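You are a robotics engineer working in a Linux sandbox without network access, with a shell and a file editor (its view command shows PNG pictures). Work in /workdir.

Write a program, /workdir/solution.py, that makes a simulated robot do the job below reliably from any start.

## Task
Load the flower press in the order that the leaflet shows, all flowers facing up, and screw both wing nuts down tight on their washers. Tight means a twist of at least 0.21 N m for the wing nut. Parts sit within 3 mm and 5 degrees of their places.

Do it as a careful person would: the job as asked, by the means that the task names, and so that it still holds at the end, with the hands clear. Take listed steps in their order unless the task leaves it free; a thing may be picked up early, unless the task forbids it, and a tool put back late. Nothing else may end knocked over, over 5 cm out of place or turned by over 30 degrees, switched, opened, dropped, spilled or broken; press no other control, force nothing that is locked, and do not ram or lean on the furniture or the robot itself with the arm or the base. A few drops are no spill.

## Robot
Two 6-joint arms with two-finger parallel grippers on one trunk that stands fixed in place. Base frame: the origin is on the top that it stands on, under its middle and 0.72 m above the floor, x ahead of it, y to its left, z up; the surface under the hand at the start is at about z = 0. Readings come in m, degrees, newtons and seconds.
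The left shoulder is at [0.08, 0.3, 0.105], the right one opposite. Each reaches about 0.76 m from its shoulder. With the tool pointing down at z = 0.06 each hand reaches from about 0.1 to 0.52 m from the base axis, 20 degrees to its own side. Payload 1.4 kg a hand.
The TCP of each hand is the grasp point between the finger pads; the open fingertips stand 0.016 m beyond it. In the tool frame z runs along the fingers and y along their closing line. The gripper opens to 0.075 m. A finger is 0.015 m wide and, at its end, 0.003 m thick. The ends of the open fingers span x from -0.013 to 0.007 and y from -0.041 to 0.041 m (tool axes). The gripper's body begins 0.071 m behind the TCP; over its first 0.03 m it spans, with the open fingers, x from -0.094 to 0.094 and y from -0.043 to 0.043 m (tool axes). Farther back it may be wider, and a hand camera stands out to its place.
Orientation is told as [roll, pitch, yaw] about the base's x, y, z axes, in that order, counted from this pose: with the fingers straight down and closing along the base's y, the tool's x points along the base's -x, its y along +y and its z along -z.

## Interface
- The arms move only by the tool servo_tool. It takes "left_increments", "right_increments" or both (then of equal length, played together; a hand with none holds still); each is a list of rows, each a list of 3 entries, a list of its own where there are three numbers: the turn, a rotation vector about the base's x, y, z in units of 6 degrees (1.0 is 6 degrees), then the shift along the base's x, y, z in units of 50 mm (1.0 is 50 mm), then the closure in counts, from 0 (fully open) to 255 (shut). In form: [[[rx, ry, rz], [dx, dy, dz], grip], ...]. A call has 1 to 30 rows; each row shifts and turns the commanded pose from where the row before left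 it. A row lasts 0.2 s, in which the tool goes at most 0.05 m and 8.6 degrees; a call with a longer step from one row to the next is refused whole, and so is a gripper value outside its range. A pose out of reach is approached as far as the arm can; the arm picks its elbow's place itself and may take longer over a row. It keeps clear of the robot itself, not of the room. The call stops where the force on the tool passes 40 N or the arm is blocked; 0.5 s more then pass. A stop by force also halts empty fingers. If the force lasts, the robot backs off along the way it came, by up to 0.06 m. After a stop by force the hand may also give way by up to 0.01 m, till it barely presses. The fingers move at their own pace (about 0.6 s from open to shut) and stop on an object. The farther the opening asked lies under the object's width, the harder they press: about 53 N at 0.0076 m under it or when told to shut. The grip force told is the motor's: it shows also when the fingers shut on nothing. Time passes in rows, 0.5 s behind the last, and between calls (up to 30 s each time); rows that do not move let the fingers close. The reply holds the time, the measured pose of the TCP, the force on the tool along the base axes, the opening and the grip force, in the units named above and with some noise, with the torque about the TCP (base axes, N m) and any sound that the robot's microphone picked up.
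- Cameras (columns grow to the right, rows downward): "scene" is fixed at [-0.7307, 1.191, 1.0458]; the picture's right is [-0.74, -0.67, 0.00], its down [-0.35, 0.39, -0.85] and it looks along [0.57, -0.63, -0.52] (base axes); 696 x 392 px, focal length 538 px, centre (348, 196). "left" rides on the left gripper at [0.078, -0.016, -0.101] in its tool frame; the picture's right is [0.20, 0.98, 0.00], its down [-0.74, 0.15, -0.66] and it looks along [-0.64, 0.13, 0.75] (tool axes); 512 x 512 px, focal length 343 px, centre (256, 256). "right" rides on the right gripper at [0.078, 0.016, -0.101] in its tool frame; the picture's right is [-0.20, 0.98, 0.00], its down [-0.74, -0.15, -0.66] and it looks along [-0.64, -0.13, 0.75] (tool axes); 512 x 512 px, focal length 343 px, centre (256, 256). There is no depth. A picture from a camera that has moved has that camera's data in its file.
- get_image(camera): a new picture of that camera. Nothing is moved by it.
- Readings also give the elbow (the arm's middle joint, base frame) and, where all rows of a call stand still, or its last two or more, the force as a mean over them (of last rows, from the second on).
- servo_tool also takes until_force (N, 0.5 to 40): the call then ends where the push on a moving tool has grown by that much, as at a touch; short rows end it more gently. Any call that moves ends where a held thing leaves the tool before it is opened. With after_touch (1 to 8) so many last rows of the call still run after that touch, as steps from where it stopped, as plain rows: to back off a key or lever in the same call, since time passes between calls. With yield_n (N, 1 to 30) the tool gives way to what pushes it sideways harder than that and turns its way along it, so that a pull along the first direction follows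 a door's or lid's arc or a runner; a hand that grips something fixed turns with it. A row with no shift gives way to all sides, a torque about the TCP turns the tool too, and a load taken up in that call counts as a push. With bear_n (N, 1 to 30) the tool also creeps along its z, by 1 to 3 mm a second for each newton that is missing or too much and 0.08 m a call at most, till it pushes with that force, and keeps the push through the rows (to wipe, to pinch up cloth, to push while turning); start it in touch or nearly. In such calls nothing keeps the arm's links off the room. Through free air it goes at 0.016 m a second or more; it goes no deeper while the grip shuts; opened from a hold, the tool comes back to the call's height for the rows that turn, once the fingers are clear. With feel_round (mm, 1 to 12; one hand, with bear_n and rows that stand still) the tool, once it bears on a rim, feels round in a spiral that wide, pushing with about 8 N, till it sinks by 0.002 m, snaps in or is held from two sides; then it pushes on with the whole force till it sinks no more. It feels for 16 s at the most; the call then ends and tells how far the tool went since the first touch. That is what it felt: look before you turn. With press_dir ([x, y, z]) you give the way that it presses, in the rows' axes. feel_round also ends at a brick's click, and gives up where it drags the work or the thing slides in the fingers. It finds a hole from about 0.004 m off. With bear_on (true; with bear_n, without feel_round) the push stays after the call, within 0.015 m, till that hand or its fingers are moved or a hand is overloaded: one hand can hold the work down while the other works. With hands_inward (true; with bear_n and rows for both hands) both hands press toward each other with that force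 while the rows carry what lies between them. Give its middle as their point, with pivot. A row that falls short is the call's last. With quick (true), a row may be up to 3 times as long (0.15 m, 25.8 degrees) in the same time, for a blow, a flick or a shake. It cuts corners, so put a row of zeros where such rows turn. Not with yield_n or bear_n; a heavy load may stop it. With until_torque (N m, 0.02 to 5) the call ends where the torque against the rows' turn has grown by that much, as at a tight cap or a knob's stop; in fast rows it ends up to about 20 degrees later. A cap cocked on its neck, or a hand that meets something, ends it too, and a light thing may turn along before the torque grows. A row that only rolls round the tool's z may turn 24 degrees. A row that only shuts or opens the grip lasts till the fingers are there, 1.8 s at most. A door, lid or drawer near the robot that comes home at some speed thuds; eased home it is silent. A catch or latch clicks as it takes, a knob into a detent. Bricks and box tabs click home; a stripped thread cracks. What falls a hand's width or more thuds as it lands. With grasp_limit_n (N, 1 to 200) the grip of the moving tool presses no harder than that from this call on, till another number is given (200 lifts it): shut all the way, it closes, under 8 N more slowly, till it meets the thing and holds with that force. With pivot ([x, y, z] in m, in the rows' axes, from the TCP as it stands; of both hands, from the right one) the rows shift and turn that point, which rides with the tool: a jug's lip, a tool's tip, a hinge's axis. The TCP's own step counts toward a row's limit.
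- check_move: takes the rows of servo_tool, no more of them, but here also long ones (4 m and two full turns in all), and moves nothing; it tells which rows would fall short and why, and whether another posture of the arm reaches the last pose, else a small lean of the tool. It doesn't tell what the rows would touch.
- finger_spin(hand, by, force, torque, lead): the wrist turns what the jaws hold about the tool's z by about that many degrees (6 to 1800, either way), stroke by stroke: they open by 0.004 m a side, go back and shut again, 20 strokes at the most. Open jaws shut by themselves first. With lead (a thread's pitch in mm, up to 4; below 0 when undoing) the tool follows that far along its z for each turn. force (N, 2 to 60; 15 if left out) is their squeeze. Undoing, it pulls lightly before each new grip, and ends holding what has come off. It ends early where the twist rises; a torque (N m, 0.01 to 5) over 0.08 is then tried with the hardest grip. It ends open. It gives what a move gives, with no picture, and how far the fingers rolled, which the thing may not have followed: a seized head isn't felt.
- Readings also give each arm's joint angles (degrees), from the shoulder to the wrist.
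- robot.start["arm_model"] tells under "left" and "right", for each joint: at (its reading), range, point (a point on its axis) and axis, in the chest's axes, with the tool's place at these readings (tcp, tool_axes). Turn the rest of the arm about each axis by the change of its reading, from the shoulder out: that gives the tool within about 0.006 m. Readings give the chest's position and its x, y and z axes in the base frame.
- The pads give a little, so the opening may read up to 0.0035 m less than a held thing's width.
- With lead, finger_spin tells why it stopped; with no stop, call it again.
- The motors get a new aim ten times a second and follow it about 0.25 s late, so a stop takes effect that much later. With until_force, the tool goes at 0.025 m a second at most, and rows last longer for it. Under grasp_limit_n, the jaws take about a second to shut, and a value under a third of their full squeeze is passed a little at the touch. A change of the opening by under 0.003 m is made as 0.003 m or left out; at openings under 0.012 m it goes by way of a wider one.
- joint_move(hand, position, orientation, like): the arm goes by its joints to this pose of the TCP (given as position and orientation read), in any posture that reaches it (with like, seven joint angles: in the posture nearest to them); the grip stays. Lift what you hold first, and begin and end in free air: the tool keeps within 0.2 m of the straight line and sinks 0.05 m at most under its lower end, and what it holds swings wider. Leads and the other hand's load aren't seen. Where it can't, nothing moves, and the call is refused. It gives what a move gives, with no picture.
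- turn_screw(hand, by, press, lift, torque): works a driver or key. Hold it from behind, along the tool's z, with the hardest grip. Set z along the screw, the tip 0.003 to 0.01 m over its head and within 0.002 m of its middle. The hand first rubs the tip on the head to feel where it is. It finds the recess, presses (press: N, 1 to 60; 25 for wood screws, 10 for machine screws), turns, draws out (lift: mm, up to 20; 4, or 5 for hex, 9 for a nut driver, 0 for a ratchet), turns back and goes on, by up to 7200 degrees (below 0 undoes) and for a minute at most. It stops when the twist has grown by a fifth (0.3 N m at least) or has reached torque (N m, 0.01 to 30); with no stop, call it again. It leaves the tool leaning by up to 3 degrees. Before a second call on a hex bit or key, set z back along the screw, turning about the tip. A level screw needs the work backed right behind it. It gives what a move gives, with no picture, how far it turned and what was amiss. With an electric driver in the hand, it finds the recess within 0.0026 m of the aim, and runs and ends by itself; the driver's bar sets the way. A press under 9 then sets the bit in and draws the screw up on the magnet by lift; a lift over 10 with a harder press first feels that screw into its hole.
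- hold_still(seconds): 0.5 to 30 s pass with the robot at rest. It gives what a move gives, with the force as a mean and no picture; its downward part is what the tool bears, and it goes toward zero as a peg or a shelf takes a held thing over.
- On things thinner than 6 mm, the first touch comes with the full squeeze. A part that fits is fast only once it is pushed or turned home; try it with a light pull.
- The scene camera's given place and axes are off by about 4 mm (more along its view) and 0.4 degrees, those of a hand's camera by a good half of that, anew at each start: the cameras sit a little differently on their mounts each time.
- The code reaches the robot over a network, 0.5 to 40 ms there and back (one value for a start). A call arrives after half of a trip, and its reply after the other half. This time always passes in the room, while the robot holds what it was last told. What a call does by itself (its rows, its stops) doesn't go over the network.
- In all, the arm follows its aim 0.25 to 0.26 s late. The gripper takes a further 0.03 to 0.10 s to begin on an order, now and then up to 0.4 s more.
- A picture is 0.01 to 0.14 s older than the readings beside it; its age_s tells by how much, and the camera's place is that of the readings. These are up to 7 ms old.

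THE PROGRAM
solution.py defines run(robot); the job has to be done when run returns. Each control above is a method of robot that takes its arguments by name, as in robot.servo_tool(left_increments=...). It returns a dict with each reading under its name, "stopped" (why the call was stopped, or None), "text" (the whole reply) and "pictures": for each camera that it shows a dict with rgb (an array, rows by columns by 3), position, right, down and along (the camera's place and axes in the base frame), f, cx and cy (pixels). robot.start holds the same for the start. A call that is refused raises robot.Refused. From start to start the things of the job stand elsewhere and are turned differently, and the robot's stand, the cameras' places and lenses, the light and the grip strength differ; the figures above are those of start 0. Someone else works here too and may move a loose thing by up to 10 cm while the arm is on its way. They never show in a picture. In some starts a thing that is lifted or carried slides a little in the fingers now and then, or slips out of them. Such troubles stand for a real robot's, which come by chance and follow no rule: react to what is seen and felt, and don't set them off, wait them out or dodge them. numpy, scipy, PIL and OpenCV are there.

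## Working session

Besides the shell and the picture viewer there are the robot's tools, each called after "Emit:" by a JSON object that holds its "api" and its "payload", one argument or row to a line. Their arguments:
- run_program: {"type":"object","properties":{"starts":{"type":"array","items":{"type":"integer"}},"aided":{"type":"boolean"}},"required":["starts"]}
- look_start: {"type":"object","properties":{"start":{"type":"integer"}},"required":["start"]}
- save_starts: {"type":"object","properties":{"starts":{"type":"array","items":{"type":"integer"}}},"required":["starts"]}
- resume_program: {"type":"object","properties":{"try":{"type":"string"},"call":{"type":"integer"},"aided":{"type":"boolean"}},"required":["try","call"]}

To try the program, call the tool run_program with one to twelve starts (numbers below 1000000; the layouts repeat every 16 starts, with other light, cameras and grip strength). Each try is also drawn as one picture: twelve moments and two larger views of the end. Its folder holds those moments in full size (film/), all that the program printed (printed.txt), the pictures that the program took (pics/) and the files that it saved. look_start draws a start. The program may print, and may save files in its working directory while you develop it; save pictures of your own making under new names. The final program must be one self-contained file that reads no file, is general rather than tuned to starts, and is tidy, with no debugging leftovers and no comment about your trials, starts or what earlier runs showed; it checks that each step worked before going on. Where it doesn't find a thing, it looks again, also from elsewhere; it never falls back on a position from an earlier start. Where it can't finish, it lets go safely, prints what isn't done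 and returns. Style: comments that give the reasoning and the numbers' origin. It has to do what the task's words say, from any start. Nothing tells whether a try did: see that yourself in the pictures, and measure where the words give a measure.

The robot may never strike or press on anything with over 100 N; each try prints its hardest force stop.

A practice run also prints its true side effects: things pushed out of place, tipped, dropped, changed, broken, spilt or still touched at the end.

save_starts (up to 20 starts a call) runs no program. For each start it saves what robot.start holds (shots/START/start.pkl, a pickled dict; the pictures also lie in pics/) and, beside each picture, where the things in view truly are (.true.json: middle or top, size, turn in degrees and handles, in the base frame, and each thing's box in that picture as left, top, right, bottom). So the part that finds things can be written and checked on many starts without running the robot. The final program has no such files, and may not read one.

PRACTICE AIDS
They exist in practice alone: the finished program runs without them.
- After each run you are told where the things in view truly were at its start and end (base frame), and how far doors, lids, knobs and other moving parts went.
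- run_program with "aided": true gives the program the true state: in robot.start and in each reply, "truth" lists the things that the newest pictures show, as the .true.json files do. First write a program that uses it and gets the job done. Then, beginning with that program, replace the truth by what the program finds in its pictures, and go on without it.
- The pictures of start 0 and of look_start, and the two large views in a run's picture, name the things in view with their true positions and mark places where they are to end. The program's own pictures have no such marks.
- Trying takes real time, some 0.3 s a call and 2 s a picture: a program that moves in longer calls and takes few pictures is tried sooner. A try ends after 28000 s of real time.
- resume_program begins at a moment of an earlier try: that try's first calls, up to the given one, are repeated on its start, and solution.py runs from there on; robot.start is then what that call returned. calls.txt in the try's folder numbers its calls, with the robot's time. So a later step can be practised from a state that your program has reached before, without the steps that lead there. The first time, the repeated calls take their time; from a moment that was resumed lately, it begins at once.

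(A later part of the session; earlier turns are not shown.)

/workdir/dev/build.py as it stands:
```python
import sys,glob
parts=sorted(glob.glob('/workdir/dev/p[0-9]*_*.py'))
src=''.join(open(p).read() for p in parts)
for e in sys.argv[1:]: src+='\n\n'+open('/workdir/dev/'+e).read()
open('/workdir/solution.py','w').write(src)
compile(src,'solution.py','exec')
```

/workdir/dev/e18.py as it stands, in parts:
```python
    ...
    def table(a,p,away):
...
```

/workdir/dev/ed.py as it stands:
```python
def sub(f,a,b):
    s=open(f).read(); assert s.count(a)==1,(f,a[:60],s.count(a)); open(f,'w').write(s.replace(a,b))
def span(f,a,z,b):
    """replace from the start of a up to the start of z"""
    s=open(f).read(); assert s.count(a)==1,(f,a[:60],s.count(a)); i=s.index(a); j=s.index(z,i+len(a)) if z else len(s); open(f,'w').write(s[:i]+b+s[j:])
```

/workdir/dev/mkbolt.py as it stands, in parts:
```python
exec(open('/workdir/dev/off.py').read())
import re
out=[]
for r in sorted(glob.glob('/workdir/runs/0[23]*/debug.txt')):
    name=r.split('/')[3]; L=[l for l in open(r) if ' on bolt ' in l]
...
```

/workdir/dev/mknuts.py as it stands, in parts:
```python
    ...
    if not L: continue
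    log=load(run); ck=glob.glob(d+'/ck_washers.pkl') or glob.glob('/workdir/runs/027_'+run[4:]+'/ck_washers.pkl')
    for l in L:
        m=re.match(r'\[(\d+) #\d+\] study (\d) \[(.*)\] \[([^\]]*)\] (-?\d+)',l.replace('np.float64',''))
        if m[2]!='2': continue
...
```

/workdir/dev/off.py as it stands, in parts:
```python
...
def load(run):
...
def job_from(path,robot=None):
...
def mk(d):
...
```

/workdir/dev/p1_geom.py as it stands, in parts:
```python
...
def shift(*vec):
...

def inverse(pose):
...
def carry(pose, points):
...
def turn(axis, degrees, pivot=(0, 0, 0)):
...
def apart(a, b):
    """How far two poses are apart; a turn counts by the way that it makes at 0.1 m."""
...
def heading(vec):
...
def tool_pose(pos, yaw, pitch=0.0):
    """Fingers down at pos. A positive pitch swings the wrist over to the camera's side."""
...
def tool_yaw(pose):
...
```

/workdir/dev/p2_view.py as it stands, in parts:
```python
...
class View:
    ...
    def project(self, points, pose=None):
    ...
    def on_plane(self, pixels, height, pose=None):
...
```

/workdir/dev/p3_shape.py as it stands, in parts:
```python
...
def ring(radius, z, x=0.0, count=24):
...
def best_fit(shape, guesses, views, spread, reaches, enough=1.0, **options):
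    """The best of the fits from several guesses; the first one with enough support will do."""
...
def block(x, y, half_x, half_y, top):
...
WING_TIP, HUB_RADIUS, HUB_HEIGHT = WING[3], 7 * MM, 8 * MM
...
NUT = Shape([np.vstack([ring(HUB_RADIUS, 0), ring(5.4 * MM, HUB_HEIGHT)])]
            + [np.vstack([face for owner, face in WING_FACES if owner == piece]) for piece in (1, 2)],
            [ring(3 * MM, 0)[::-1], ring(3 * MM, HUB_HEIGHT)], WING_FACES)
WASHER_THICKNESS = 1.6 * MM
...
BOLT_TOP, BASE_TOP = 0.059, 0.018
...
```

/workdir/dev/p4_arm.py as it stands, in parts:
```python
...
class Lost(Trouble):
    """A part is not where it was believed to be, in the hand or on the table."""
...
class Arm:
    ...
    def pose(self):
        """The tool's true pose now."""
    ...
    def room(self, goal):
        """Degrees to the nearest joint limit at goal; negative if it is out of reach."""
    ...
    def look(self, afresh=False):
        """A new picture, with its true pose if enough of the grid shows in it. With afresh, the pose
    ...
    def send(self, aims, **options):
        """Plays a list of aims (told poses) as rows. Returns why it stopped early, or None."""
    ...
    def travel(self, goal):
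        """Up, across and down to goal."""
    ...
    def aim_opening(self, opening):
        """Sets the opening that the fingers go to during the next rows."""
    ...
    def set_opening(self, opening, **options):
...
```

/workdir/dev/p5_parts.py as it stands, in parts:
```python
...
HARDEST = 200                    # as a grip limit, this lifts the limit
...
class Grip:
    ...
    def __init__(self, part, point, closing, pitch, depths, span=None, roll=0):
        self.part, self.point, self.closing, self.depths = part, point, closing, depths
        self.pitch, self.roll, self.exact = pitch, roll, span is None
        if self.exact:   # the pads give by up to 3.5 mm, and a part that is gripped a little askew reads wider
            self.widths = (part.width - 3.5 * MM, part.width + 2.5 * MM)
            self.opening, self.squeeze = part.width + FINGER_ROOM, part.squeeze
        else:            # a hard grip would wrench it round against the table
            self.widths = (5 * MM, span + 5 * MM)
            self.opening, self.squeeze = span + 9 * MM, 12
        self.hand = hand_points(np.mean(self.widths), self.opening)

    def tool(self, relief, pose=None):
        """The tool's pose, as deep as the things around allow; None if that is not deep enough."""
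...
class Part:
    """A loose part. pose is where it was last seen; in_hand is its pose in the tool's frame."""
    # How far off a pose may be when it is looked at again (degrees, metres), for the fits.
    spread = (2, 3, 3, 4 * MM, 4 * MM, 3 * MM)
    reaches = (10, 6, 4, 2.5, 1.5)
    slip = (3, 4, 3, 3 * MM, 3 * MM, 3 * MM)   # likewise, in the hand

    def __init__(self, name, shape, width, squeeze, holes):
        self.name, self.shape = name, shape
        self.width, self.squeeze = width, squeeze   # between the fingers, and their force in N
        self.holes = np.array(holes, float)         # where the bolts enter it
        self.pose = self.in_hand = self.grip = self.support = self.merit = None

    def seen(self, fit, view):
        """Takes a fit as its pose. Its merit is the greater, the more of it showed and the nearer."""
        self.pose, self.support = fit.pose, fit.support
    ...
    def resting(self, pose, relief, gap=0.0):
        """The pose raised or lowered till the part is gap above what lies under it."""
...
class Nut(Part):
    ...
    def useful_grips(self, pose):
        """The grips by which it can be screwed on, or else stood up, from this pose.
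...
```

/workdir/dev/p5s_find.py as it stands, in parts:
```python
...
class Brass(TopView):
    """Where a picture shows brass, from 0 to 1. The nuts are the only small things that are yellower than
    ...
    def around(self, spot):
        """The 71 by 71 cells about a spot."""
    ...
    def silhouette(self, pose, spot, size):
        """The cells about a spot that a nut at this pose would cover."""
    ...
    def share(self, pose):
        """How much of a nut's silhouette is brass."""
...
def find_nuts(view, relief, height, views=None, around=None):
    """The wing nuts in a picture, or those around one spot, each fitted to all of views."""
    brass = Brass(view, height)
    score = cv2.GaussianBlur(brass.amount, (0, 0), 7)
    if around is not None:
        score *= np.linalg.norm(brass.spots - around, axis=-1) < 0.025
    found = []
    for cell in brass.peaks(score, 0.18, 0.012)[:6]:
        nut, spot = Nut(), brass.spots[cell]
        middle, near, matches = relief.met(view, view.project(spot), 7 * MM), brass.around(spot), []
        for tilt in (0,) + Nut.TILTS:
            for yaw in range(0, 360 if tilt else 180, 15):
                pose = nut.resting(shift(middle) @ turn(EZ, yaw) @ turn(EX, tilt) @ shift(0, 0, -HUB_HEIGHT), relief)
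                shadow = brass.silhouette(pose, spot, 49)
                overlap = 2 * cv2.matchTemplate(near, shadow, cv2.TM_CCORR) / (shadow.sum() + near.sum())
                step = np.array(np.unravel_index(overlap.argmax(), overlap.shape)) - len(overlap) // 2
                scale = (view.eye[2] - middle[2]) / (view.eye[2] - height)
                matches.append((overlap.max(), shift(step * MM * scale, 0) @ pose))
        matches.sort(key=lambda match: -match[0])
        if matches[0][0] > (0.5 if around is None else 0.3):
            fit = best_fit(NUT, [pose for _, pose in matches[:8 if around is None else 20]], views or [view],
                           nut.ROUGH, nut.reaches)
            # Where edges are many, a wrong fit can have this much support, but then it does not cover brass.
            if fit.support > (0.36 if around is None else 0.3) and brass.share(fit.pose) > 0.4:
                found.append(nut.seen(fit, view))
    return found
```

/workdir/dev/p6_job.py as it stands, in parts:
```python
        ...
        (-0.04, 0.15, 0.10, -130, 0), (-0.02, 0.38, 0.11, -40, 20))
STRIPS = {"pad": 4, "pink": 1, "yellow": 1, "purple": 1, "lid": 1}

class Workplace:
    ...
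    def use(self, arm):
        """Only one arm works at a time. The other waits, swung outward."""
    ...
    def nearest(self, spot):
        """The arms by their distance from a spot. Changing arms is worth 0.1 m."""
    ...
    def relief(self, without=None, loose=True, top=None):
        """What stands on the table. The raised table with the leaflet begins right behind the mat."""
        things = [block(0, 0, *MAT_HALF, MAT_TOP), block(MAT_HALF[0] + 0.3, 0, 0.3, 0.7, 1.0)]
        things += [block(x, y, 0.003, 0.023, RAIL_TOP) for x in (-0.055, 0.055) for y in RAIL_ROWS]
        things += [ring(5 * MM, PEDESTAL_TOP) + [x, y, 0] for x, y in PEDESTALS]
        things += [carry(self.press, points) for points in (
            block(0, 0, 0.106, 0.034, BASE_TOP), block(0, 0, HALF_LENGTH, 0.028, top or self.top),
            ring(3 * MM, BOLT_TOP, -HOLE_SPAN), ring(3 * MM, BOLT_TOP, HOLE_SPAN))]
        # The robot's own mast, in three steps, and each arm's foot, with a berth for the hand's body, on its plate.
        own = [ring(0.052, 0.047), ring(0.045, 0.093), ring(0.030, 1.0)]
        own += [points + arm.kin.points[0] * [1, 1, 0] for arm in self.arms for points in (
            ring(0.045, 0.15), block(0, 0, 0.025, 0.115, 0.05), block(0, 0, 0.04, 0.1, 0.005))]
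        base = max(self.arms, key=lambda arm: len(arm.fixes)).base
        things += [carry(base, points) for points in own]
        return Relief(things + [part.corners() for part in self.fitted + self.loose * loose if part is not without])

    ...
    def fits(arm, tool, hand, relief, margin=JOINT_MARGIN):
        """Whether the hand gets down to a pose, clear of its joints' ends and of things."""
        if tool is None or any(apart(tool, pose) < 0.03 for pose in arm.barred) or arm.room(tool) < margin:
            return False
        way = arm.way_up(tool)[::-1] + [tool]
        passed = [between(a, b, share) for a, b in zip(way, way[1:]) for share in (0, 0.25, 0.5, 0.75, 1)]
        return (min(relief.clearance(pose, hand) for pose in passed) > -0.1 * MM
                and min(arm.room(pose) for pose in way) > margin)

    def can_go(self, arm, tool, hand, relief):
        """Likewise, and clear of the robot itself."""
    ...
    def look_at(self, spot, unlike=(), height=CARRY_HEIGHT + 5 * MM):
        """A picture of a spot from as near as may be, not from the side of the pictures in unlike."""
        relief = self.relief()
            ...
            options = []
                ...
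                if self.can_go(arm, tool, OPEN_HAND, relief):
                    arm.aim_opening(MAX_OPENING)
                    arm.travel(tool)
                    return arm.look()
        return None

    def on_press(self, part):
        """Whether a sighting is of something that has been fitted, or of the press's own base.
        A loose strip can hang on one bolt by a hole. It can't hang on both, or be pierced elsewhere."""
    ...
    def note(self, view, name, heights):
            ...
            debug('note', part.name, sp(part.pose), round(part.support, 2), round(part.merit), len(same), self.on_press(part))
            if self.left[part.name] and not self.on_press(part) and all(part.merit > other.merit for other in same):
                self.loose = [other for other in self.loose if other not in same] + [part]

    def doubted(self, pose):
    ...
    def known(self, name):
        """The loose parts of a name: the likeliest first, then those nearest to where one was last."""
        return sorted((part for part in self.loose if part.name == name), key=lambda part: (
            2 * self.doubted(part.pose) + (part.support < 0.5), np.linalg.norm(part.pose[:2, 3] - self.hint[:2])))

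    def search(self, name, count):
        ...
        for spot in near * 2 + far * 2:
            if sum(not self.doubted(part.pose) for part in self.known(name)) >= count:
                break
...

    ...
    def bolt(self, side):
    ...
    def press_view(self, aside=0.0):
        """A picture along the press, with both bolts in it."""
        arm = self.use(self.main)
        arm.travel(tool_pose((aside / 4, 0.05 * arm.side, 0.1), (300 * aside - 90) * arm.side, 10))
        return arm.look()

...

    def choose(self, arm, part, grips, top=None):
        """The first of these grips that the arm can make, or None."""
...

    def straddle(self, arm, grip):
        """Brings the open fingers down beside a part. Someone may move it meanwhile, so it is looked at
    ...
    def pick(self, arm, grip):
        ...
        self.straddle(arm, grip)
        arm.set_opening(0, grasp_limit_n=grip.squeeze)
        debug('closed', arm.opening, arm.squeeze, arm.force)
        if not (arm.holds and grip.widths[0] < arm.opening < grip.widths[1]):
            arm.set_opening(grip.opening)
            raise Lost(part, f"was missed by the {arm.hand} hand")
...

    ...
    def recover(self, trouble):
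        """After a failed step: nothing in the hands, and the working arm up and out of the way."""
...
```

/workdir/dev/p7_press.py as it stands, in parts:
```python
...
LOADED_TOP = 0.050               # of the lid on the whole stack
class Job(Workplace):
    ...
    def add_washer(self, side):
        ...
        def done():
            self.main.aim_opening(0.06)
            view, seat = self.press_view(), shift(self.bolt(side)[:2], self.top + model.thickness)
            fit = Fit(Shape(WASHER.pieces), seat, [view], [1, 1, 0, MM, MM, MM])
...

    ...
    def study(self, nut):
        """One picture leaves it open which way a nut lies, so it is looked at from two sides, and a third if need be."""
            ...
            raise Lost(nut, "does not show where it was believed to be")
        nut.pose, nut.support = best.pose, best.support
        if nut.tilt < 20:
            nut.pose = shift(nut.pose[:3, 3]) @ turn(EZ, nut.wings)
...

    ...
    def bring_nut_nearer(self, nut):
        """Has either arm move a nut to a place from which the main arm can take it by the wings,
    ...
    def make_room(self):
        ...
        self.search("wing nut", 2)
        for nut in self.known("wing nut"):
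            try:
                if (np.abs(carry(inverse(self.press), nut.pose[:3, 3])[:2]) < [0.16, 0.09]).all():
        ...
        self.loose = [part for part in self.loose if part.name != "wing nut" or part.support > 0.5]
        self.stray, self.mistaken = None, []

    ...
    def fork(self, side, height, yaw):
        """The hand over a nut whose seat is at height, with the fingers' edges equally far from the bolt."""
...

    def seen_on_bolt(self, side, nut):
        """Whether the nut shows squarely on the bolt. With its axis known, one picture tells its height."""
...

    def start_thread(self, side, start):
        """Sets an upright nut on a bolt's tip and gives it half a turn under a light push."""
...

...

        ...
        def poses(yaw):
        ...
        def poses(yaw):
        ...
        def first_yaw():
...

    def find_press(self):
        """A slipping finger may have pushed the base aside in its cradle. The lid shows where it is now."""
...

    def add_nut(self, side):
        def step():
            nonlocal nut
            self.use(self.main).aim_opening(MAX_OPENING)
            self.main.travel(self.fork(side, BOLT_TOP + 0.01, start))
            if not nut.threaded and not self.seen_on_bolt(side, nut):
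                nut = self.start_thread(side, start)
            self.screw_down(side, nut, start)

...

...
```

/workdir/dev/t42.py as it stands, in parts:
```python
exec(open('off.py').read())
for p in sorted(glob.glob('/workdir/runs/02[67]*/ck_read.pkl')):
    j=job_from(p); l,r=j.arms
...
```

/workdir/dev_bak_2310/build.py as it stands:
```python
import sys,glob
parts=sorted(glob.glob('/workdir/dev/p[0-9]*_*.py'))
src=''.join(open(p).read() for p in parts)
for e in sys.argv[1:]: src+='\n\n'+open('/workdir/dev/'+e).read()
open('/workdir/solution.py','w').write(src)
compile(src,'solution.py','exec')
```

```bash
cd /workdir/dev; cat > /tmp/n1.py <<'E'
exec(open('/workdir/dev/off.py').read())
import re,os
out=[]
for d in sorted(glob.glob('/workdir/runs/03[0-6]_*')):
    run=os.path.basename(d)
    if not os.path.exists(d+'/debug.txt'): continue
    L=open(d+'/debug.txt').read().split('\n')
    ks=sorted({int(re.match(r'\[(\d+)',l)[1]) for l in L if ' note wing nut' in l})
    if not ks: continue
    good=[]
    for l in L:
        m=re.match(r'\[(\d+) #\d+\] study (\d) \[(.+)\] \[([^\]]*)\] (-?\d+)',l.replace('np.float64',''))
        if m: good.append(np.array(m[4].split(),float)[:2])
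    log=load(run); ck=glob.glob(d+'/ck_washers.pkl') or glob.glob('/workdir/runs/027_'+run[4:]+'/ck_washers.pkl') or glob.glob(d+'/ck_read.pkl')
    kw=[int(re.match(r'\[(\d+)',l)[1]) for l in L if 'checkpoint lid' in l]
    for k in ks:
        out.append(dict(run=run,k=k,good=good,ck=ck[0],early=bool(kw) and k<kw[0],d={a:b for a,b in log[k].items() if a!='truth'}))
pickle.dump(out,open('/tmp/notes.pkl','wb')); print(len(out))
E
python3 /tmp/n1.py
cat > /tmp/n2.py <<'E'
exec(open('/workdir/dev/off.py').read())
def debug(*a): pass
J={}
rows=[]
for e in pickle.load(open('/tmp/notes.pkl','rb')):
    if e['ck'] not in J:
        try: J[e['ck']]=job_from(e['ck'])
        except Exception as x: J[e['ck']]=None
    job=J[e['ck']]
    if job is None: continue
    job.top=BASE_TOP if e['early'] else .0496
    v=mk(e['d']); rel=job.relief(loose=False)
    for h in ([.014] if e['early'] else [.014,.0536]):
        for n in find_nuts(v,rel,h):
            if job.on_press(n) or min(np.hypot(*(n.pose[:2,3]-job.bolt(s)[:2])) for s in(-1,1))<.015 and n.pose[2,3]>.045: continue
            true=any(np.hypot(*(n.pose[:2,3]*1e3-g))<12 for g in e['good'])
            b=Brass(v,h); spot=carry(n.pose,HUB_HEIGHT*EZ); sp_=v.on_plane(v.project(spot),h)
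            sil=b.silhouette(n.pose,sp_,71); near=b.around(sp_); wide=cv2.dilate(sil,np.ones((5,5),np.uint8)); wider=cv2.dilate(sil,np.ones((21,21),np.uint8))
            out=(near*(wider-wide)).sum()/sil.sum()
            rows.append((true,e['run'][4:],e['k'],h,round(float(n.support),2),round(float(b.share(n.pose)),2),round(float(out),2),round((n.pose-n.resting(n.pose,rel))[2,3]*1e3,1),round(n.tilt),np.round(n.pose[:3,3]*1e3).tolist(),round(np.linalg.norm(n.pose[:3,3]-v.eye)*1e3)))
pickle.dump(rows,open('/tmp/rows.pkl','wb'))
for r in rows:
    if not r[0]: print(r)
T=np.array([r[4:8] for r in rows if r[0]]); print(len(T)); print(np.percentile(T,[0,3,10,25,50,75,90,97,100],axis=0))
E
time python3 /tmp/n2.py
```

```text
214
(False, 'start116', 121, 0.0536, 0.44, 0.42, 0.03, np.float64(-1.2), 99, [-435.0, 111.0, 6.0], 492)
(False, 'start112', 138, 0.014, 0.37, 0.41, 0.07, np.float64(0.3), 116, [-136.0, -41.0, 15.0], 274)
(False, 'start112', 138, 0.0536, 0.37, 0.47, 0.04, np.float64(2.7), 140, [-136.0, -36.0, 17.0], 272)
(False, 'start112', 151, 0.0536, 0.56, 0.64, 0.14, np.float64(0.5), 5, [1.0, -24.0, 51.0], 266)
(False, 'start114', 124, 0.0536, 0.68, 0.58, 0.0, np.float64(6.7), 2, [-12.0, -73.0, 58.0], 317)
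(False, 'start114', 169, 0.014, 0.38, 0.52, 0.09, np.float64(5.0), 148, [-136.0, -11.0, 20.0], 272)
(False, 'start114', 169, 0.0536, 0.41, 0.46, 0.12, np.float64(-1.3), 120, [-136.0, -13.0, 16.0], 274)
(False, 'start114', 188, 0.0536, 0.38, 0.55, 0.23, np.float64(0.2), 149, [-28.0, -205.0, 21.0], 484)
(False, 'start120', 171, 0.0536, 0.39, 0.43, 0.02, np.float64(-1.3), 98, [-379.0, 108.0, 6.0], 508)
(False, 'start120', 200, 0.014, 0.46, 0.42, 0.0, np.float64(-0.0), 3, [-3.0, -25.0, 50.0], 304)
(False, 'start120', 217, 0.0536, 0.43, 0.45, 0.05, np.float64(-1.5), 98, [-376.0, 85.0, 5.0], 513)
(False, 'start120', 217, 0.0536, 0.43, 0.44, 0.0, np.float64(0.3), 116, [-361.0, 188.0, 9.0], 555)
(False, 'start124', 231, 0.014, 0.36, 0.53, 0.0, np.float64(-0.3), 154, [-202.0, -54.0, 65.0], 169)
(False, 'start124', 296, 0.014, 0.37, 0.42, 0.02, np.float64(-0.3), 152, [5.0, -114.0, 33.0], 218)
(False, 'start127', 107, 0.0536, 0.38, 0.56, 0.23, np.float64(-1.6), 98, [-434.0, 124.0, 5.0], 492)
(False, 'start127', 107, 0.0536, 0.38, 0.45, 0.01, np.float64(-0.4), 99, [-365.0, 159.0, 7.0], 456)
(False, 'start130', 118, 0.0536, 0.38, 0.42, 0.04, np.float64(-0.5), 96, [10.0, 140.0, 12.0], 413)
(False, 'start130', 130, 0.0536, 0.49, 0.57, 0.3, np.float64(-0.9), 118, [0.0, -217.0, 14.0], 517)
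(False, 'start135', 164, 0.014, 0.44, 0.59, 0.42, np.float64(0.4), 150, [24.0, 158.0, 22.0], 275)
(False, 'start135', 180, 0.014, 0.39, 0.78, 0.01, np.float64(2.3), 115, [48.0, -99.0, 20.0], 258)
(False, 'start135', 186, 0.014, 0.37, 0.5, 0.06, np.float64(0.5), 93, [49.0, -36.0, 13.0], 270)
(False, 'start135', 192, 0.014, 0.38, 0.5, 0.05, np.float64(-0.1), 96, [50.0, -33.0, 13.0], 274)
(False, 'start135', 192, 0.0536, 0.38, 0.5, 0.03, np.float64(-0.2), 96, [50.0, -33.0, 13.0], 274)
(False, 'start135', 195, 0.014, 0.43, 0.73, 0.03, np.float64(-1.7), 118, [49.0, -100.0, 14.0], 236)
(False, 'start135', 195, 0.0536, 0.41, 0.7, 0.02, np.float64(-0.5), 97, [47.0, -100.0, 12.0], 237)
(False, 'start135', 196, 0.014, 0.38, 0.76, 0.08, np.float64(0.4), 115, [50.0, -107.0, 17.0], 269)
(False, 'start135', 196, 0.0536, 0.37, 0.73, 0.06, np.float64(3.9), 94, [47.0, -93.0, 17.0], 258)
(False, 'start135', 199, 0.014, 0.58, 0.43, 0.3, np.float64(8.7), 1, [51.0, -114.0, 15.0], 400)
(False, 'start135', 199, 0.0536, 0.49, 0.71, 0.35, np.float64(-0.7), 2, [51.0, -115.0, 14.0], 401)
(False, 'start135', 199, 0.0536, 0.49, 0.59, 0.53, np.float64(-4.1), 150, [62.0, -133.0, 26.0], 413)
(False, 'start137', 19, 0.014, 0.38, 0.47, 0.07, np.float64(5.1), 127, [-136.0, -36.0, 16.0], 273)
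(False, 'start137', 130, 0.014, 0.39, 0.48, 0.25, np.float64(2.8), 129, [-136.0, -13.0, 18.0], 248)
(False, 'start137', 130, 0.014, 0.41, 0.44, 0.09, np.float64(5.7), 120, [-137.0, 144.0, 15.0], 246)
(False, 'start137', 130, 0.0536, 0.4, 0.49, 0.22, np.float64(4.5), 151, [-135.0, -10.0, 20.0], 246)
(False, 'start137', 141, 0.014, 0.47, 0.41, 0.23, np.float64(0.2), 135, [-130.0, 180.0, 19.0], 247)
(False, 'start137', 155, 0.0536, 0.39, 0.43, 0.05, np.float64(-0.5), 2, [11.0, 129.0, 6.0], 327)
(False, 'start140', 88, 0.014, 0.64, 0.78, 0.0, np.float64(-0.3), 100, [-43.0, 43.0, 13.0], 201)
(False, 'start140', 88, 0.0536, 0.63, 0.69, 0.07, np.float64(-0.5), 100, [-43.0, 43.0, 12.0], 201)
(False, 'start140', 92, 0.014, 0.66, 0.7, 0.0, np.float64(-0.2), 101, [-43.0, 42.0, 13.0], 220)
(False, 'start140', 92, 0.0536, 0.66, 0.65, 0.06, np.float64(-1.0), 100, [-43.0, 43.0, 12.0], 221)
(False, 'start140', 93, 0.014, 0.62, 0.68, 0.0, np.float64(-0.6), 101, [-43.0, 43.0, 12.0], 219)
(False, 'start140', 93, 0.0536, 0.62, 0.6, 0.05, np.float64(-0.6), 101, [-43.0, 43.0, 13.0], 219)
(False, 'start140', 96, 0.014, 0.59, 0.67, 0.0, np.float64(-0.7), 98, [-43.0, 43.0, 12.0], 217)
(False, 'start140', 100, 0.014, 0.64, 0.5, 0.04, np.float64(0.9), 94, [-36.0, 57.0, 25.0], 259)
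(False, 'start140', 100, 0.0536, 0.61, 0.5, 0.04, np.float64(0.4), 95, [-37.0, 56.0, 25.0], 259)
(False, 'start140', 103, 0.014, 0.36, 0.47, 0.26, np.float64(-3.0), 128, [-133.0, 325.0, 16.0], 239)
(False, 'start140', 103, 0.0536, 0.39, 0.45, 0.32, np.float64(0.9), 127, [-134.0, 326.0, 18.0], 237)
(False, 'start140', 107, 0.014, 0.64, 0.63, 0.0, np.float64(-1.1), 101, [-43.0, 43.0, 12.0], 221)
(False, 'start140', 107, 0.0536, 0.65, 0.65, 0.05, np.float64(-0.4), 101, [-43.0, 43.0, 13.0], 220)
(False, 'start140', 111, 0.014, 0.63, 0.72, 0.0, np.float64(-0.3), 100, [-43.0, 43.0, 13.0], 221)
(False, 'start140', 111, 0.0536, 0.63, 0.66, 0.05, np.float64(-0.5), 100, [-43.0, 43.0, 12.0], 221)
(False, 'start140', 115, 0.014, 0.66, 0.69, 0.0, np.float64(-0.3), 100, [-43.0, 43.0, 13.0], 221)
(False, 'start140', 115, 0.0536, 0.66, 0.63, 0.05, np.float64(-0.5), 100, [-43.0, 43.0, 13.0], 221)
(False, 'start146', 19, 0.014, 0.41, 0.42, 0.14, np.float64(4.7), 131, [-135.0, -36.0, 17.0], 274)
(False, 'start146', 125, 0.0536, 0.42, 0.49, 0.04, np.float64(1.3), 131, [13.0, 141.0, 20.0], 407)
(False, 'start146', 140, 0.0536, 0.44, 0.6, 0.26, np.float64(-0.8), 149, [-28.0, -204.0, 21.0], 480)
348
[[ 0.37  0.4   0.   -3.3 ]
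 [ 0.4   0.45  0.   -2.06]
 [ 0.47  0.54  0.   -1.3 ]
 [ 0.53  0.65  0.   -0.6 ]
 [ 0.59  0.81  0.    0.  ]
 [ 0.63  0.88  0.01  0.7 ]
 [ 0.66  0.91  0.08  2.  ]
 [ 0.7   0.94  0.16  3.2 ]
 [ 0.74  0.96  0.29  6.2 ]]
real	2m41.201s
user	2m37.034s
sys	0m1.666s
```

```bash
cd /workdir/dev; grep -n -A32 "^def best_fit" p3_shape.py; grep -n "def ring" -A4 p*.py; cat > /tmp/e.py <<'E'
exec(open('/workdir/dev/ed.py').read())
# 1 two-stage closing
sub('p5_parts.py',"""        else:            # a hard grip would wrench it round against the table
""","""        else:            # closing hard at once, the fingers would knock it round against the table
""")
sub('p6_job.py',"""        arm.set_opening(0, grasp_limit_n=grip.squeeze)
""","""        arm.set_opening(0, grasp_limit_n=grip.squeeze)
        if not grip.exact:   # a light grip may only be wedged on a slanted face; a hard one seats the part
            arm.send([arm.aim] * 2, grasp_limit_n=HARDEST)
""")
# 2 choose
span('p6_job.py',"    def choose(self, arm, part, grips, top=None):","    def straddle",'''    def choose(self, arm, part, grips, top=None, slacks=(2 * MM, 0)):
        """The first of these grips that the arm can make, or None. Those come first that leave the fingers
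        room even if the part turns out to lie a little off."""
        relief, grips = self.relief(without=part, top=top), list(grips)
        for slack in slacks:
            for grip in grips:
                if (all(grip.tool(relief, shift(off) @ part.pose) is not None for off in ring(slack, 0, count=4))
                        and self.can_go(arm, grip.tool(relief), grip.hand, relief)):
                    debug('grip', arm.hand, part.name, grip.exact, grip.pitch, grip.roll, round(tool_yaw(grip.tool(relief))), grip.tool(relief)[:3, 3] * 1e3, round(arm.room(grip.tool(relief))), slack)
                    return grip
        return None

''')
# 3 wrist
sub('p6_job.py',"""        if tool is None or any(apart(tool, pose) < 0.03 for pose in arm.barred) or arm.room(tool) < margin:
            return False
""","""        if tool is None or any(apart(tool, pose) < 0.03 for pose in arm.barred):
            return False
        if np.linalg.norm(np.maximum((carry(tool, WRIST_MIDDLE)[::2] - TABLE_EDGE) * [-1, 1], 0)) < WRIST_RADIUS:
            return False
        if arm.room(tool) < margin:
            return False
""")
sub('p6_job.py','''STRIPS = {"pad": 4''','''TABLE_EDGE = (MAT_HALF[0], 0.145)   # x and z: the raised table with the leaflet begins right behind the mat
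WRIST_MIDDLE, WRIST_RADIUS = (-0.044, 0, -0.166), 0.095   # in the tool's frame; the radius takes in its motors
STRIPS = {"pad": 4''')
sub('p6_job.py','''        """What stands on the table. The raised table with the leaflet begins right behind the mat."""
        things = [block(0, 0, *MAT_HALF, MAT_TOP), block(MAT_HALF[0] + 0.3,''','''        """What stands on the table. The hand itself never goes over the raised one."""
        things = [block(0, 0, *MAT_HALF, MAT_TOP), block(TABLE_EDGE[0] + 0.3,''')
# 4 press view
sub('p6_job.py',"""        arm = self.use(self.main)
        arm.travel(tool_pose((aside""","""        arm = self.use(self.main)
        arm.aim_opening(max(arm.opening, 0.06))   # or the fingers would hide the nearer one
        arm.travel(tool_pose((aside""")
sub('p7_press.py',"""            self.main.aim_opening(0.06)
""","")
# 5 sure sightings
sub('p5_parts.py',"""self.support = self.merit = None
""","""self.support = self.merit = None
        self.sure = True                            # whether the sighting leaves no doubt that it is there
""")
span('p5s_find.py',"            # Where edges are many, a wrong fit",None,'''            # Where edges are many, a wrong fit can have up to 0.47 of support, but at most half of it is brass.
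            share, distance = brass.share(fit.pose), np.linalg.norm(fit.pose[:3, 3] - view.eye)
            if fit.support > (0.36 if around is None else 0.3) and share > 0.4 and distance < 0.38:
                nut.sure = fit.support * share > 0.27
                found.append(nut.seen(fit, view))
    return found
''')
sub('p6_job.py',"2 * self.doubted(part.pose) + (part.support < 0.5),","2 * self.doubted(part.pose) + (part.support < 0.5 or not part.sure),")
sub('p6_job.py',"if sum(not self.doubted(part.pose) for part","if sum(part.sure and not self.doubted(part.pose) for part")
sub('p6_job.py',"all(part.merit > other.merit for other in same):","all(\n                    (part.sure, part.merit) > (other.sure, other.merit) for other in same):")
sub('p7_press.py',"        nut.pose, nut.support = best.pose, best.support\n","        nut.pose, nut.support, nut.sure = best.pose, best.support, True\n")
# 6 make room
span('p7_press.py',"        for nut in self.known(\"wing nut\"):\n            try:","        self.stray, self.mistaken = None, []",'''        self.loose = [part for part in self.loose if part.sure]
        for nut in self.known("wing nut"):
            try:
                if (np.abs(carry(inverse(self.press), nut.pose[:3, 3])[:2]) < [0.15, 0.075]).all():
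                    self.study(nut)
                    if not any(self.choose(arm, nut, nut.useful_grips(nut.pose), LOADED_TOP, [4 * MM])
                               for arm in self.nearest(nut.pose[:3, 3])):
                        self.bring_nut_nearer(nut)
            except Trouble as trouble:
                self.recover(trouble)
''')
# 7 nut on bolt
span('p7_press.py',"    def seen_on_bolt(self, side, nut):","    def start_thread",'''    def seen_on_bolt(self, side, nut, stands):
        """Whether the nut shows squarely on the bolt from these poses of the hand. With its axis known, one
        picture tells its height. Two also tell the axis, which shifts as the base turns in its cradle."""
        def fit(heights, yaws, offsets):
            guesses = [shift(self.bolt(side)[:2] + off[:2], height) @ turn(EZ, yaw)
                       for off in offsets for height in heights for yaw in yaws]
            return best_fit(NUT, guesses, views, (0, 0, 8, play, play, MM), (6, 4, 2.5, 1.5), 0.5)

        views, play, middle, fits = [], 1.5 * MM if len(stands) > 1 else 0.2 * MM, np.zeros((1, 3)), []
        self.main.aim_opening(MAX_OPENING)
        for stand in stands:
            self.main.travel(stand)
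            views.append(self.main.look())
        if nut.pose is not None:
            yaws = nut.wings + np.array([0, -8, 8])
            fits.append(fit(nut.pose[2, 3] + np.array([0, -MM, MM]), yaws, middle))
            if fits[0].support < 0.4 and len(views) > 1:
                fits.append(fit([nut.pose[2, 3]], yaws, np.vstack([ring(radius * MM, 0, count=8) for radius in (2.5, 5)])))
        if max((fit.support for fit in fits), default=0) < 0.4:
            fits.append(fit(np.linspace(self.top + WASHER_THICKNESS, BOLT_TOP, 4), range(0, 180, 12), middle))
        best = max(fits, key=lambda fit: fit.support)
        # A bare bolt has up to 0.26 of support and no brass. A nut has 0.3 and a quarter at least, in deep shadow.
        brass = max(Brass(view, best.pose[2, 3] + HUB_HEIGHT).share(best.pose) for view in views)
        along, across, _ = carry(inverse(self.press), best.pose[:3, 3]) - side * HOLE_SPAN * EX
        debug('on bolt', round(best.pose[2, 3] * 1e3, 1), round(heading(best.pose[:3, 0])), [round(float(f.support), 2) for f in fits], 'expected', nut.pose is not None and (round(nut.pose[2, 3] * 1e3, 1), round(nut.wings)), round(brass, 2), np.array([along, across]) * 1e3)
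        if best.support < (0.25 if brass > 0.12 else 0.4):
            return False
        # The pictures tell a place to about a millimetre, so near the one that was expected they count by half.
        lower = 0 if nut.pose is None else best.pose[2, 3] - nut.pose[2, 3]
        nut.pose = shift(0, 0, -lower / 2 * (abs(lower) < 2.5 * MM)) @ best.pose
        share = 0.5 if np.hypot(along, across) < 1.5 * MM else 1
        self.press = (self.press @ shift(share * along, share * across / 2, 0)
                      @ turn(EZ, np.degrees(side * share * across / (2 * HOLE_SPAN))))
        return True

''')
sub('p7_press.py',"""        arm.aim_opening(MAX_OPENING)
        arm.travel(poses(first_yaw()))
        if not self.seen_on_bolt(side, nut):
            if not nut.threaded:
                raise Lost(nut, "is not on its bolt")
            return self.find_press()
""","""        opposite = max((start, end), key=lambda yaw: abs(yaw - first_yaw()))
        if not self.seen_on_bolt(side, nut, [poses(opposite), poses(first_yaw())]) and not nut.threaded:
            raise Lost(nut, "is not on its bolt")
""")
span('p7_press.py',"    def find_press(self):","    def add_nut","")
sub('p7_press.py',"""            self.use(self.main).aim_opening(MAX_OPENING)
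            self.main.travel(self.fork(side, BOLT_TOP + 0.01, start))
            if not nut.threaded and not self.seen_on_bolt(side, nut):
""","""            self.use(self.main)
            if not nut.threaded and not self.seen_on_bolt(side, nut, [self.fork(side, BOLT_TOP + 0.01, start)]):
""")
E
python3 /tmp/e.py && grep -n "on bolt\|RECOVER\|DONE\|checkpoint\|find press" ../runs/036_start151/debug.txt | tail -42 | cut -c1-130
```

```text
115:def best_fit(shape, guesses, views, spread, reaches, enough=1.0, **options):
116-    """The best of the fits from several guesses; the first one with enough support will do."""
117-    best = None
118-    for guess in guesses:
119-        fit = Fit(shape, guess, views, spread, reaches, **options)
120-        best = fit if best is None or fit.support > best.support else best
121-        if best.support > enough:
122-            break
123-    return best
124-
125-
126-def rounded_outline(half_width, radius, z, inset=0.0):
127-    arc = np.array([[np.cos(a), np.sin(a)] for a in np.radians([0, 30, 60, 90])]) * (radius - inset)
128-    corner = arc + [HALF_LENGTH - radius, half_width - radius]
129-    return np.array([[sx * x, sy * y, z] for sx in (-1, 1) for sy in (-1, 1) for x, y in corner])
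130-
131-
132-# The flat parts: origin in the middle of the top face, x along them. A pad's or a blotter's top
133-# face stands out from its darker sides. The lid's does not, so its whole silhouette is used.
134-SHEET = Shape([np.array([[x, y, 0] for x in (-HALF_LENGTH, HALF_LENGTH) for y in (-0.027, 0.027)])],
135-              [ring(HOLE_RADIUS, 0, x) for x in (-HOLE_SPAN, HOLE_SPAN)], plain=True)
136-BOARD = Shape([np.vstack([rounded_outline(0.028, 4 * MM, z * MM, inset * MM)
137-                          for z, inset in ((0, 0.8), (-0.8, 0), (-9.2, 0), (-10, 0.8))])],
138-              [ring(HOLE_RADIUS, -0.8 * MM, x) for x in (-HOLE_SPAN, HOLE_SPAN)])
139-
140-
141-# A finger in cross sections, in mm in the tool's frame: z, its back edge's x, its front edge's x,
142-# its inner face (from the half opening) and its outer face. Measured with the other hand's camera.
143-FINGER = np.array([[16, -3.7, 5.5, 0, 2.3], [14.5, -5.7, 7.5, 0, 2.4], [5, -14.1, 7.5, 0, 4.1],
144-                   [-20, -36, 7.5, 0.5, 12], [-35, -52, 7.5, 1.5, 21], [-43, -65, 7.5, 2, 27],
145-                   [-50, -94, 7.5, 2, 27], [-62, -94, 7.5, 2, 27]]) * MM
146-TIP, TIP_MIDDLE = FINGER[0, 0], FINGER[0, 1:3].mean()   # z and x of the fingertips' ends
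147-
p3_shape.py:7:def ring(radius, z, x=0.0, count=24):
p3_shape.py-8-    angles = np.linspace(0, 2 * np.pi, count, endpoint=False)
p3_shape.py-9-    return np.c_[x + radius * np.cos(angles), radius * np.sin(angles), np.full(count, z)]
p3_shape.py-10-
p3_shape.py-11-
245:[123 #526] on bolt 56.5 -25 0.5 expected (np.float64(57.3), -22) 0.4
248:[124 #535] on bolt 56.7 155 0.51 expected (np.float64(56.4), 157) 0.44
251:[125 #547] on bolt 55.2 -26 0.48 expected (np.float64(56.1), -23) 0.42
254:[126 #557] on bolt 54.9 155 0.49 expected (np.float64(55.1), 157) 0.41
257:[127 #567] on bolt 54.5 -26 0.48 expected (np.float64(54.5), -23) 0.42
260:[128 #577] on bolt 54.0 154 0.5 expected (np.float64(54.0), 157) 0.44
263:[129 #588] on bolt 53.5 -26 0.51 expected (np.float64(53.5), -22) 0.46
266:[130 #597] on bolt 53.1 155 0.54 expected (np.float64(53.0), 158) 0.45
269:[131 #606] on bolt 51.9 -26 0.47 expected (np.float64(52.6), -23) 0.47
272:[132 #615] on bolt 52.3 156 0.52 expected (np.float64(51.7), 157) 0.47
275:[133 #624] on bolt 51.4 -25 0.49 expected (np.float64(51.5), -23) 0.44
287:[133 #645] DONE screwing a wing nut on 855.0
288:[133 #645] checkpoint nut 645
290:[134 #649] on bolt 53.0 118 0.17 expected False 0.0
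324:[160 #780] on bolt 57.8 169 0.43 expected (np.float64(56.0), -5) 0.55
327:[161 #790] on bolt 58.0 91 0.29 expected (np.float64(56.7), 100) 0.58
330:[162 #800] on bolt 55.5 92 0.28 expected (np.float64(56.9), -80) 0.61
333:[163 #810] on bolt 58.4 92 0.28 expected (np.float64(55.7), -79) 0.55
336:[164 #820] on bolt 58.1 93 0.25 expected (np.float64(57.9), -79) 0.51
339:[165 #829] on bolt 54.2 96 0.29 expected (np.float64(57.5), -79) 0.57
342:[166 #839] on bolt 53.9 96 0.41 expected (np.float64(53.7), -79) 0.62
345:[167 #848] on bolt 53.5 95 0.31 expected (np.float64(53.3), -79) 0.63
348:[168 #860] on bolt 53.0 94 0.33 expected (np.float64(52.9), -80) 0.63
351:[169 #872] on bolt 52.3 94 0.28 expected (np.float64(52.5), -80) 0.54
354:[170 #881] on bolt 53.0 92 0.3 expected (np.float64(51.9), -79) 0.55
357:[171 #890] on bolt 52.9 92 0.3 expected (np.float64(52.0), -79) 0.52
369:[171 #913] DONE screwing a wing nut on 1292.9
370:[172 #917] on bolt 51.1 107 0.21 expected (np.float64(52.0), -69) 0.47
371:[173 #920] find press [-0.    0.   -0.36 -5.86  0.59  0.  ] 0.48
372:[174 #923] on bolt 58.5 109 0.28 expected (np.float64(52.0), -69) 0.64
375:[175 #932] on bolt 53.0 120 0.22 expected (np.float64(58.5), 101) 0.31
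376:[175 #932] RECOVER the wing nut is not on its bolt
377:[176 #935] on bolt 53.0 120 0.22 expected (np.float64(58.5), 101) 0.31
378:[176 #935] RECOVER the wing nut is not on its bolt
379:[177 #938] on bolt 53.1 120 0.23 expected (np.float64(58.5), 101) 0.3
380:[177 #938] RECOVER the wing nut is not on its bolt
381:[178 #941] on bolt 53.1 120 0.24 expected (np.float64(58.5), 101) 0.32
382:[178 #941] RECOVER the wing nut is not on its bolt
383:[179 #944] on bolt 53.1 113 0.24 expected (np.float64(58.5), 101) 0.34
384:[179 #944] RECOVER the wing nut is not on its bolt
385:[180 #947] on bolt 52.7 112 0.25 expected (np.float64(58.5), 101) 0.34
386:[180 #947] RECOVER the wing nut is not on its bolt
```

```bash
cd /workdir/dev; cat > /tmp/e.py <<'E'
exec(open('/workdir/dev/ed.py').read())
sub('p5_parts.py',"""        self.sure = True                            # whether the sighting leaves no doubt that it is there
""","")
sub('p5_parts.py',"""   # likewise, in the hand
""","""   # likewise, in the hand
    sure = True                      # whether its sighting leaves no doubt that it is there
""")
E
python3 /tmp/e.py; cat e17.py; python3 build.py dbg.py e17.py; grep "checkpoint washers" ../runs/036_start151/debug.txt
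```

```text
def run(robot):
    robot=Spy(robot); job=restore_any(robot,'washers')
    try: job.nuts()
    except Trouble as e: print('TROUBLE',e); debug('TROUBLE',e)
    job.withdraw()
[98 #400] checkpoint washers 400
```

Emit:
{"api": "resume_program", "payload": {
  "try": "036_start151",
  "call": 400
}}

```text
start 151: the program ran to its end; ended at 1507 s after 690 calls; force stops 0; side effects: none; picture: runs/040_start151/film.png
truly, at the start (base frame, m): corrugated card pad middle [0.275, 0.195, 0.017], turned 0.0 degrees; flower blotter middle [0.275, -0.177, 0.016], turned 0.0 degrees; corrugated card pad middle [0.275, 0.277, 0.017], turned 0.0 degrees; flower blotter middle [0.275, -0.259, 0.016], turned 0.0 degrees; corrugated card pad middle [0.275, 0.359, 0.017], turned 0.0 degrees; flower blotter middle [0.275, -0.095, 0.016], turned 0.0 degrees; corrugated card pad middle [0.275, 0.441, 0.017], turned 0.0 degrees; flower press lid middle [0.275, -0.34, 0.02], turned 0.0 degrees; wing nut middle [0.216, 0.135, 0.011], turned -102.0 degrees; wing nut middle [0.121, -0.071, 0.005], turned 115.0 degrees; flower press base middle [0.275, 0.05, 0.033], turned -90.0 degrees; project board middle [0.275, 0.05, 0.008], turned -90.0 degrees; leaflet middle [0.509, 0.02, 0.273], turned -94.0 degrees; yellow t-shirt middle [0.14, 0.64, 0.032], its own corners (two of the hem, then the upper outer ends) [[0.144, 0.561, 0.001], [0.141, 0.633, 0.001], [0.244, 0.679, 0.001], [0.065, 0.579, 0.001]], the middle of its top edge [0.165, 0.734, 0.002], 21% lying open; gift tag rack middle [0.715, -0.26, 0.147], turned 90.0 degrees; round gift tag middle [0.715, -0.332, 0.154], turned 90.0 degrees
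truly, at the end (base frame, m): corrugated card pad middle [0.275, 0.049, 0.02], turned -91.0 degrees; flower blotter middle [0.275, 0.049, 0.023], turned -91.0 degrees; corrugated card pad middle [0.274, 0.049, 0.026], turned -91.0 degrees; flower blotter middle [0.275, 0.049, 0.029], turned -91.0 degrees; corrugated card pad middle [0.274, 0.049, 0.032], turned -90.0 degrees; flower blotter middle [0.274, 0.049, 0.035], turned -90.0 degrees; corrugated card pad middle [0.274, 0.049, 0.038], turned -90.0 degrees; flower press lid middle [0.274, 0.049, 0.045], turned -90.0 degrees; washer middle [0.276, 0.132, 0.05], turned -100.0 degrees; wing nut middle [0.275, 0.133, 0.06], turned 134.0 degrees; yellow t-shirt middle [0.14, 0.64, 0.032], its own corners (two of the hem, then the upper outer ends) [[0.144, 0.561, 0.001], [0.141, 0.633, 0.001], [0.244, 0.679, 0.001], [0.065, 0.579, 0.001]], the middle of its top edge [0.165, 0.734, 0.002], 21% lying open
Trying again: the wing nut has slipped out of the left hand.
Trying again: the wing nut does not show where it was believed to be.
```

```bash
cd /workdir; grep -v "twist\|forked" runs/040_start151/debug.txt | cut -c1-165 | grep -v " stroke \| hover \| down " | head -90
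```

```text
[-1 #400] restored /workdir/runs/036_start151/ck_washers.pkl
[-1 #400] start right 141
[0 #402] on bolt 50.2 127 [0.25] expected False 0.0 [0.09 0.03]
[2 #409] study 2 [(123, 0.57), (121, 0.57), (121, 0.57)] [-52.13  83.16  16.28] -103
[2 #409] studied 121 0 -0.45220835923213965
[2 #413] grip left wing nut True 20 0 -13 [-64.38  85.89  23.22] 38 0.002
[2 #414] move to [  82.61 -103.06  -58.02  -85.     35.     16.82]
[4 #424] closed 0.0314 52.1 [ 3.4 -0.5  5.1]
[5 #425] gripped [ 0.    0.   -0.01  0.84 -0.15 -0.18] 0.32 [-60.83  62.04 -73.58  -8.36   0.29  12.55]
[7 #439] study 2 [(124, 0.56), (124, 0.56), (121, 0.55)] [-86.17  37.08  17.05] -99
[7 #439] studied 124 0 -0.5637207980015713
[7 #443] grip left wing nut True 0 0 -9 [-95.21  38.48  22.3 ] 32 0.002
[7 #444] move to [105.89 -72.85 -38.58 -85.   105.    17.49]
[9 #451] closed 0.0314 52.5 [0.7 1.3 5. ]
[10 #452] gripped [ 0.02 -0.99  0.66  0.4   0.08  0.12] 0.43 [-45.59  43.76 -80.66  -8.81  -0.38   6.17]
[12 #465] study 2 [(114, 0.62), (114, 0.62), (120, 0.6)] [-84.16 105.49  13.97] -69
[12 #465] studied 114 0 0.19402471516667857
[12 #466] grip left wing nut True -30 0 -159 [-99.34  99.55  22.01] 32 0.002
[12 #467] upright at 20 -45 [ -0.76 -37.79]
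[14 #476] closed 0.0314 52.4 [-0.2 -3.9  0.5]
[15 #477] gripped [ 0.19 -0.    0.01  0.52 -0.37 -0.71] 0.47 [-72.5  -72.28  66.83   7.97  -0.05  16.23]
[15 #479] RECOVER the wing nut has slipped out of the left hand
[16 #485] on bolt 50.6 154 [0.19] expected False 0.0 [0.03 0.07]
[17 #489] note wing nut [129.84  -2.36   5.01 -76.75 131.34  16.9 ] 0.68 209 0 False
[17 #489] note wing nut [118.03   0.99   2.75 -76.59 132.64  14.92] 0.72 228 1 False
[19 #495] study 2 [(121, 0.6), (120, 0.59), (120, 0.59)] [-76.74 132.    16.17] 3
[19 #495] studied 121 0 -0.2740088638123195
[19 #496] grip left wing nut False 0 0 3 [-75.65 127.78  24.64] 32 0.002
[19 #497] move to [ 93.57 -89.11 -50.23 -85.    35.    16.9 ]
[21 #505] closed 0.0123 50.2 [-2.1  2.2  3.1]
[23 #518] study 2 [(101, 0.53), (101, 0.53), (102, 0.52)] [-85.09  40.89  13.42] -72
[23 #518] studied 101 11 -0.20653985560862773
[23 #519] grip left wing nut True -20 0 -162 [-99.9   35.48  22.6 ] 35 0.002
[23 #520] upright at 20 -41 [ -0.76 -37.79]
[25 #529] closed 0.0311 51.9 [-1.4  0.5  3.2]
[26 #530] gripped [-0.04  0.2  -0.06 -0.15 -0.14 -0.97] 0.49 [-85.58 -67.37  70.51  10.3   -0.86  15.68]
[28 #546] study 2 [(1, 0.42), (1, 0.42)] [ -1.64 -35.66  49.32] 64
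[29 #550] study 3 [(1, 0.42), (1, 0.42), (1, 0.42)] [ -1.75 -35.76  49.57] 65
[29 #550] studied 0 0 0.42998653804365156
[29 #552] grip right wing nut True 0 0 -25 [ -0.93 -36.15  71.  ] 18 0.002
[31 #559] closed 0.0314 52.3 [5.5 6.1 0.1]
[32 #560] gripped [ 0.17 -0.08  0.04 -1.29 -0.34  0.04] 0.5 [-127.18 -126.82    0.65    1.39    0.04   20.55]
[33 #563] track [   0.69    1.78  141.37    0.55 -161.54   73.9 ] slip [ 0.84 -0.39  0.27 -0.05 -0.15 -0.38] 0.58 0.58
[34 #565] press [ -0.    -0.   -89.68  -1.15  -0.44   0.  ] 0.58 [array([-0.21, -0.  ])]
[34 #569] on tip 1.0 [ 1.21 -1.06 56.55] [ 2.5  5.  10.2]
[34 #570] turned [-0.72  0.9  56.43] [3.6 2.5 8.7] [-0.23  0.06  0.13]
[36 #580] on bolt 56.4 52 [0.5] expected (np.float64(56.6), 52) 0.76 [-0.03  0.79]
[38 #591] on bolt 56.4 -25 [0.48] expected (np.float64(56.3), -22) 0.73 [ 0.06 -0.27]
[40 #605] on bolt 55.9 156 [0.5] expected (np.float64(55.9), 157) 0.76 [ 0.06 -0.12]
[42 #616] on bolt 55.4 -25 [0.49] expected (np.float64(55.4), -23) 0.75 [0.09 0.6 ]
[44 #627] on bolt 54.9 154 [0.49] expected (np.float64(54.9), 157) 0.74 [ 0.01 -0.19]
[46 #638] on bolt 54.4 -25 [0.49] expected (np.float64(54.4), -23) 0.72 [-0.09  0.01]
[48 #649] on bolt 54.0 155 [0.5] expected (np.float64(53.9), 157) 0.72 [-0.01 -0.31]
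[50 #660] on bolt 53.4 -25 [0.5] expected (np.float64(53.5), -23) 0.73 [-0.59 -0.1 ]
[52 #674] on bolt 53.0 155 [0.53] expected (np.float64(52.9), 158) 0.73 [-0.44 -0.13]
[54 #685] on bolt 52.5 -24 [0.52] expected (np.float64(52.5), -23) 0.73 [-0.17 -0.08]
[56 #696] on bolt 52.0 156 [0.47] expected (np.float64(52.0), 157) 0.74 [-0.15 -0.03]
[58 #709] on bolt 51.4 -25 [0.49] expected (np.float64(51.5), -23) 0.75 [0.27 0.12]
[58 #729] DONE screwing a wing nut on 940.0
[58 #729] checkpoint nut 729
[58 #729] start left 84
[59 #733] on bolt 59.7 81 [0.2] expected False 0.0 [-0.04 -0.  ]
[65 #760] note wing nut [   2.25   -3.13   44.07   52.68 -115.09   14.79] 0.4 28 0 False
[66 #765] note wing nut [   0.03   -1.61   46.27   50.16 -116.1    14.48] 0.4 32 1 False
[66 #765] note wing nut [   0.6    -2.2    45.95   50.1  -115.79   14.62] 0.39 31 1 False
[68 #773] study 2 [] [  50.1  -115.79   14.62] 46
[69 #776] study 3 [] [  50.1  -115.79   14.62] 46
[69 #776] RECOVER the wing nut does not show where it was believed to be
[70 #779] on bolt 59.8 81 [0.17] expected False 0.0 [-0.04 -0.05]
[71 #782] note wing nut [ -0.5    1.11  31.8   -9.08 -89.4   67.62] 0.37 104 0 True
[71 #782] note wing nut [  2.36   4.26  28.52 -10.63 -88.71  67.25] 0.46 154 0 True
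[74 #793] note wing nut [  72.2   113.11   68.89 -161.06 -125.28    9.1 ] 0.63 168 0 False
[74 #793] note wing nut [  72.15  112.94   68.81 -161.03 -125.4     9.28] 0.64 175 1 False
[74 #793] note wing nut [  32.45  134.01   84.08  -29.44 -108.02   26.57] 0.45 59 0 True
[76 #803] study 2 [(118, 0.57), (119, 0.57), (119, 0.57)] [-160.88 -125.27    9.4 ] 116
[76 #803] studied 118 3 0.2747141655116778
[76 #804] grip right wing nut True 0 0 26 [-150.62 -119.97   16.3 ] 37 0.002
[76 #805] move to [ 85.21 -93.75 -53.24 -85.    35.    16.67]
[78 #814] closed 0.0314 52.1 [-1.8 -5.   3.7]
[79 #815] gripped [-0.08 -0.37  0.18  0.01 -0.05 -0.21] 0.53 [-49.91 -48.79  80.79  11.43   0.28   6.68]
[81 #830] study 2 [(120, 0.58), (120, 0.58), (120, 0.58)] [-86.97  33.33  16.53] -95
[81 #830] studied 120 1 -0.6519940062912899
[81 #831] grip left wing nut True 40 0 -5 [-102.4    34.5    22.23] 34 0.002
[81 #832] upright at 30 -151 [-1.33 37.4 ]
[82 #838] look 83 l straddle UNFIXED
[83 #840] closed 0.0314 51.7 [-0.5 -1.3  3. ]
[83 #841] look 84 l pick UNFIXED
[84 #841] gripped [-0.25  1.67 -0.87  0.48 -0.9  -1.33] 0.44 [-76.59  78.18 -65.55  -6.75   0.3   16.29]
[86 #858] study 2 [(1, 0.44), (1, 0.44)] [-2.51 34.05 49.44] 123
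[87 #861] study 3 [(1, 0.42), (1, 0.42), (1, 0.41)] [-2.55 34.21 49.58] 123
```

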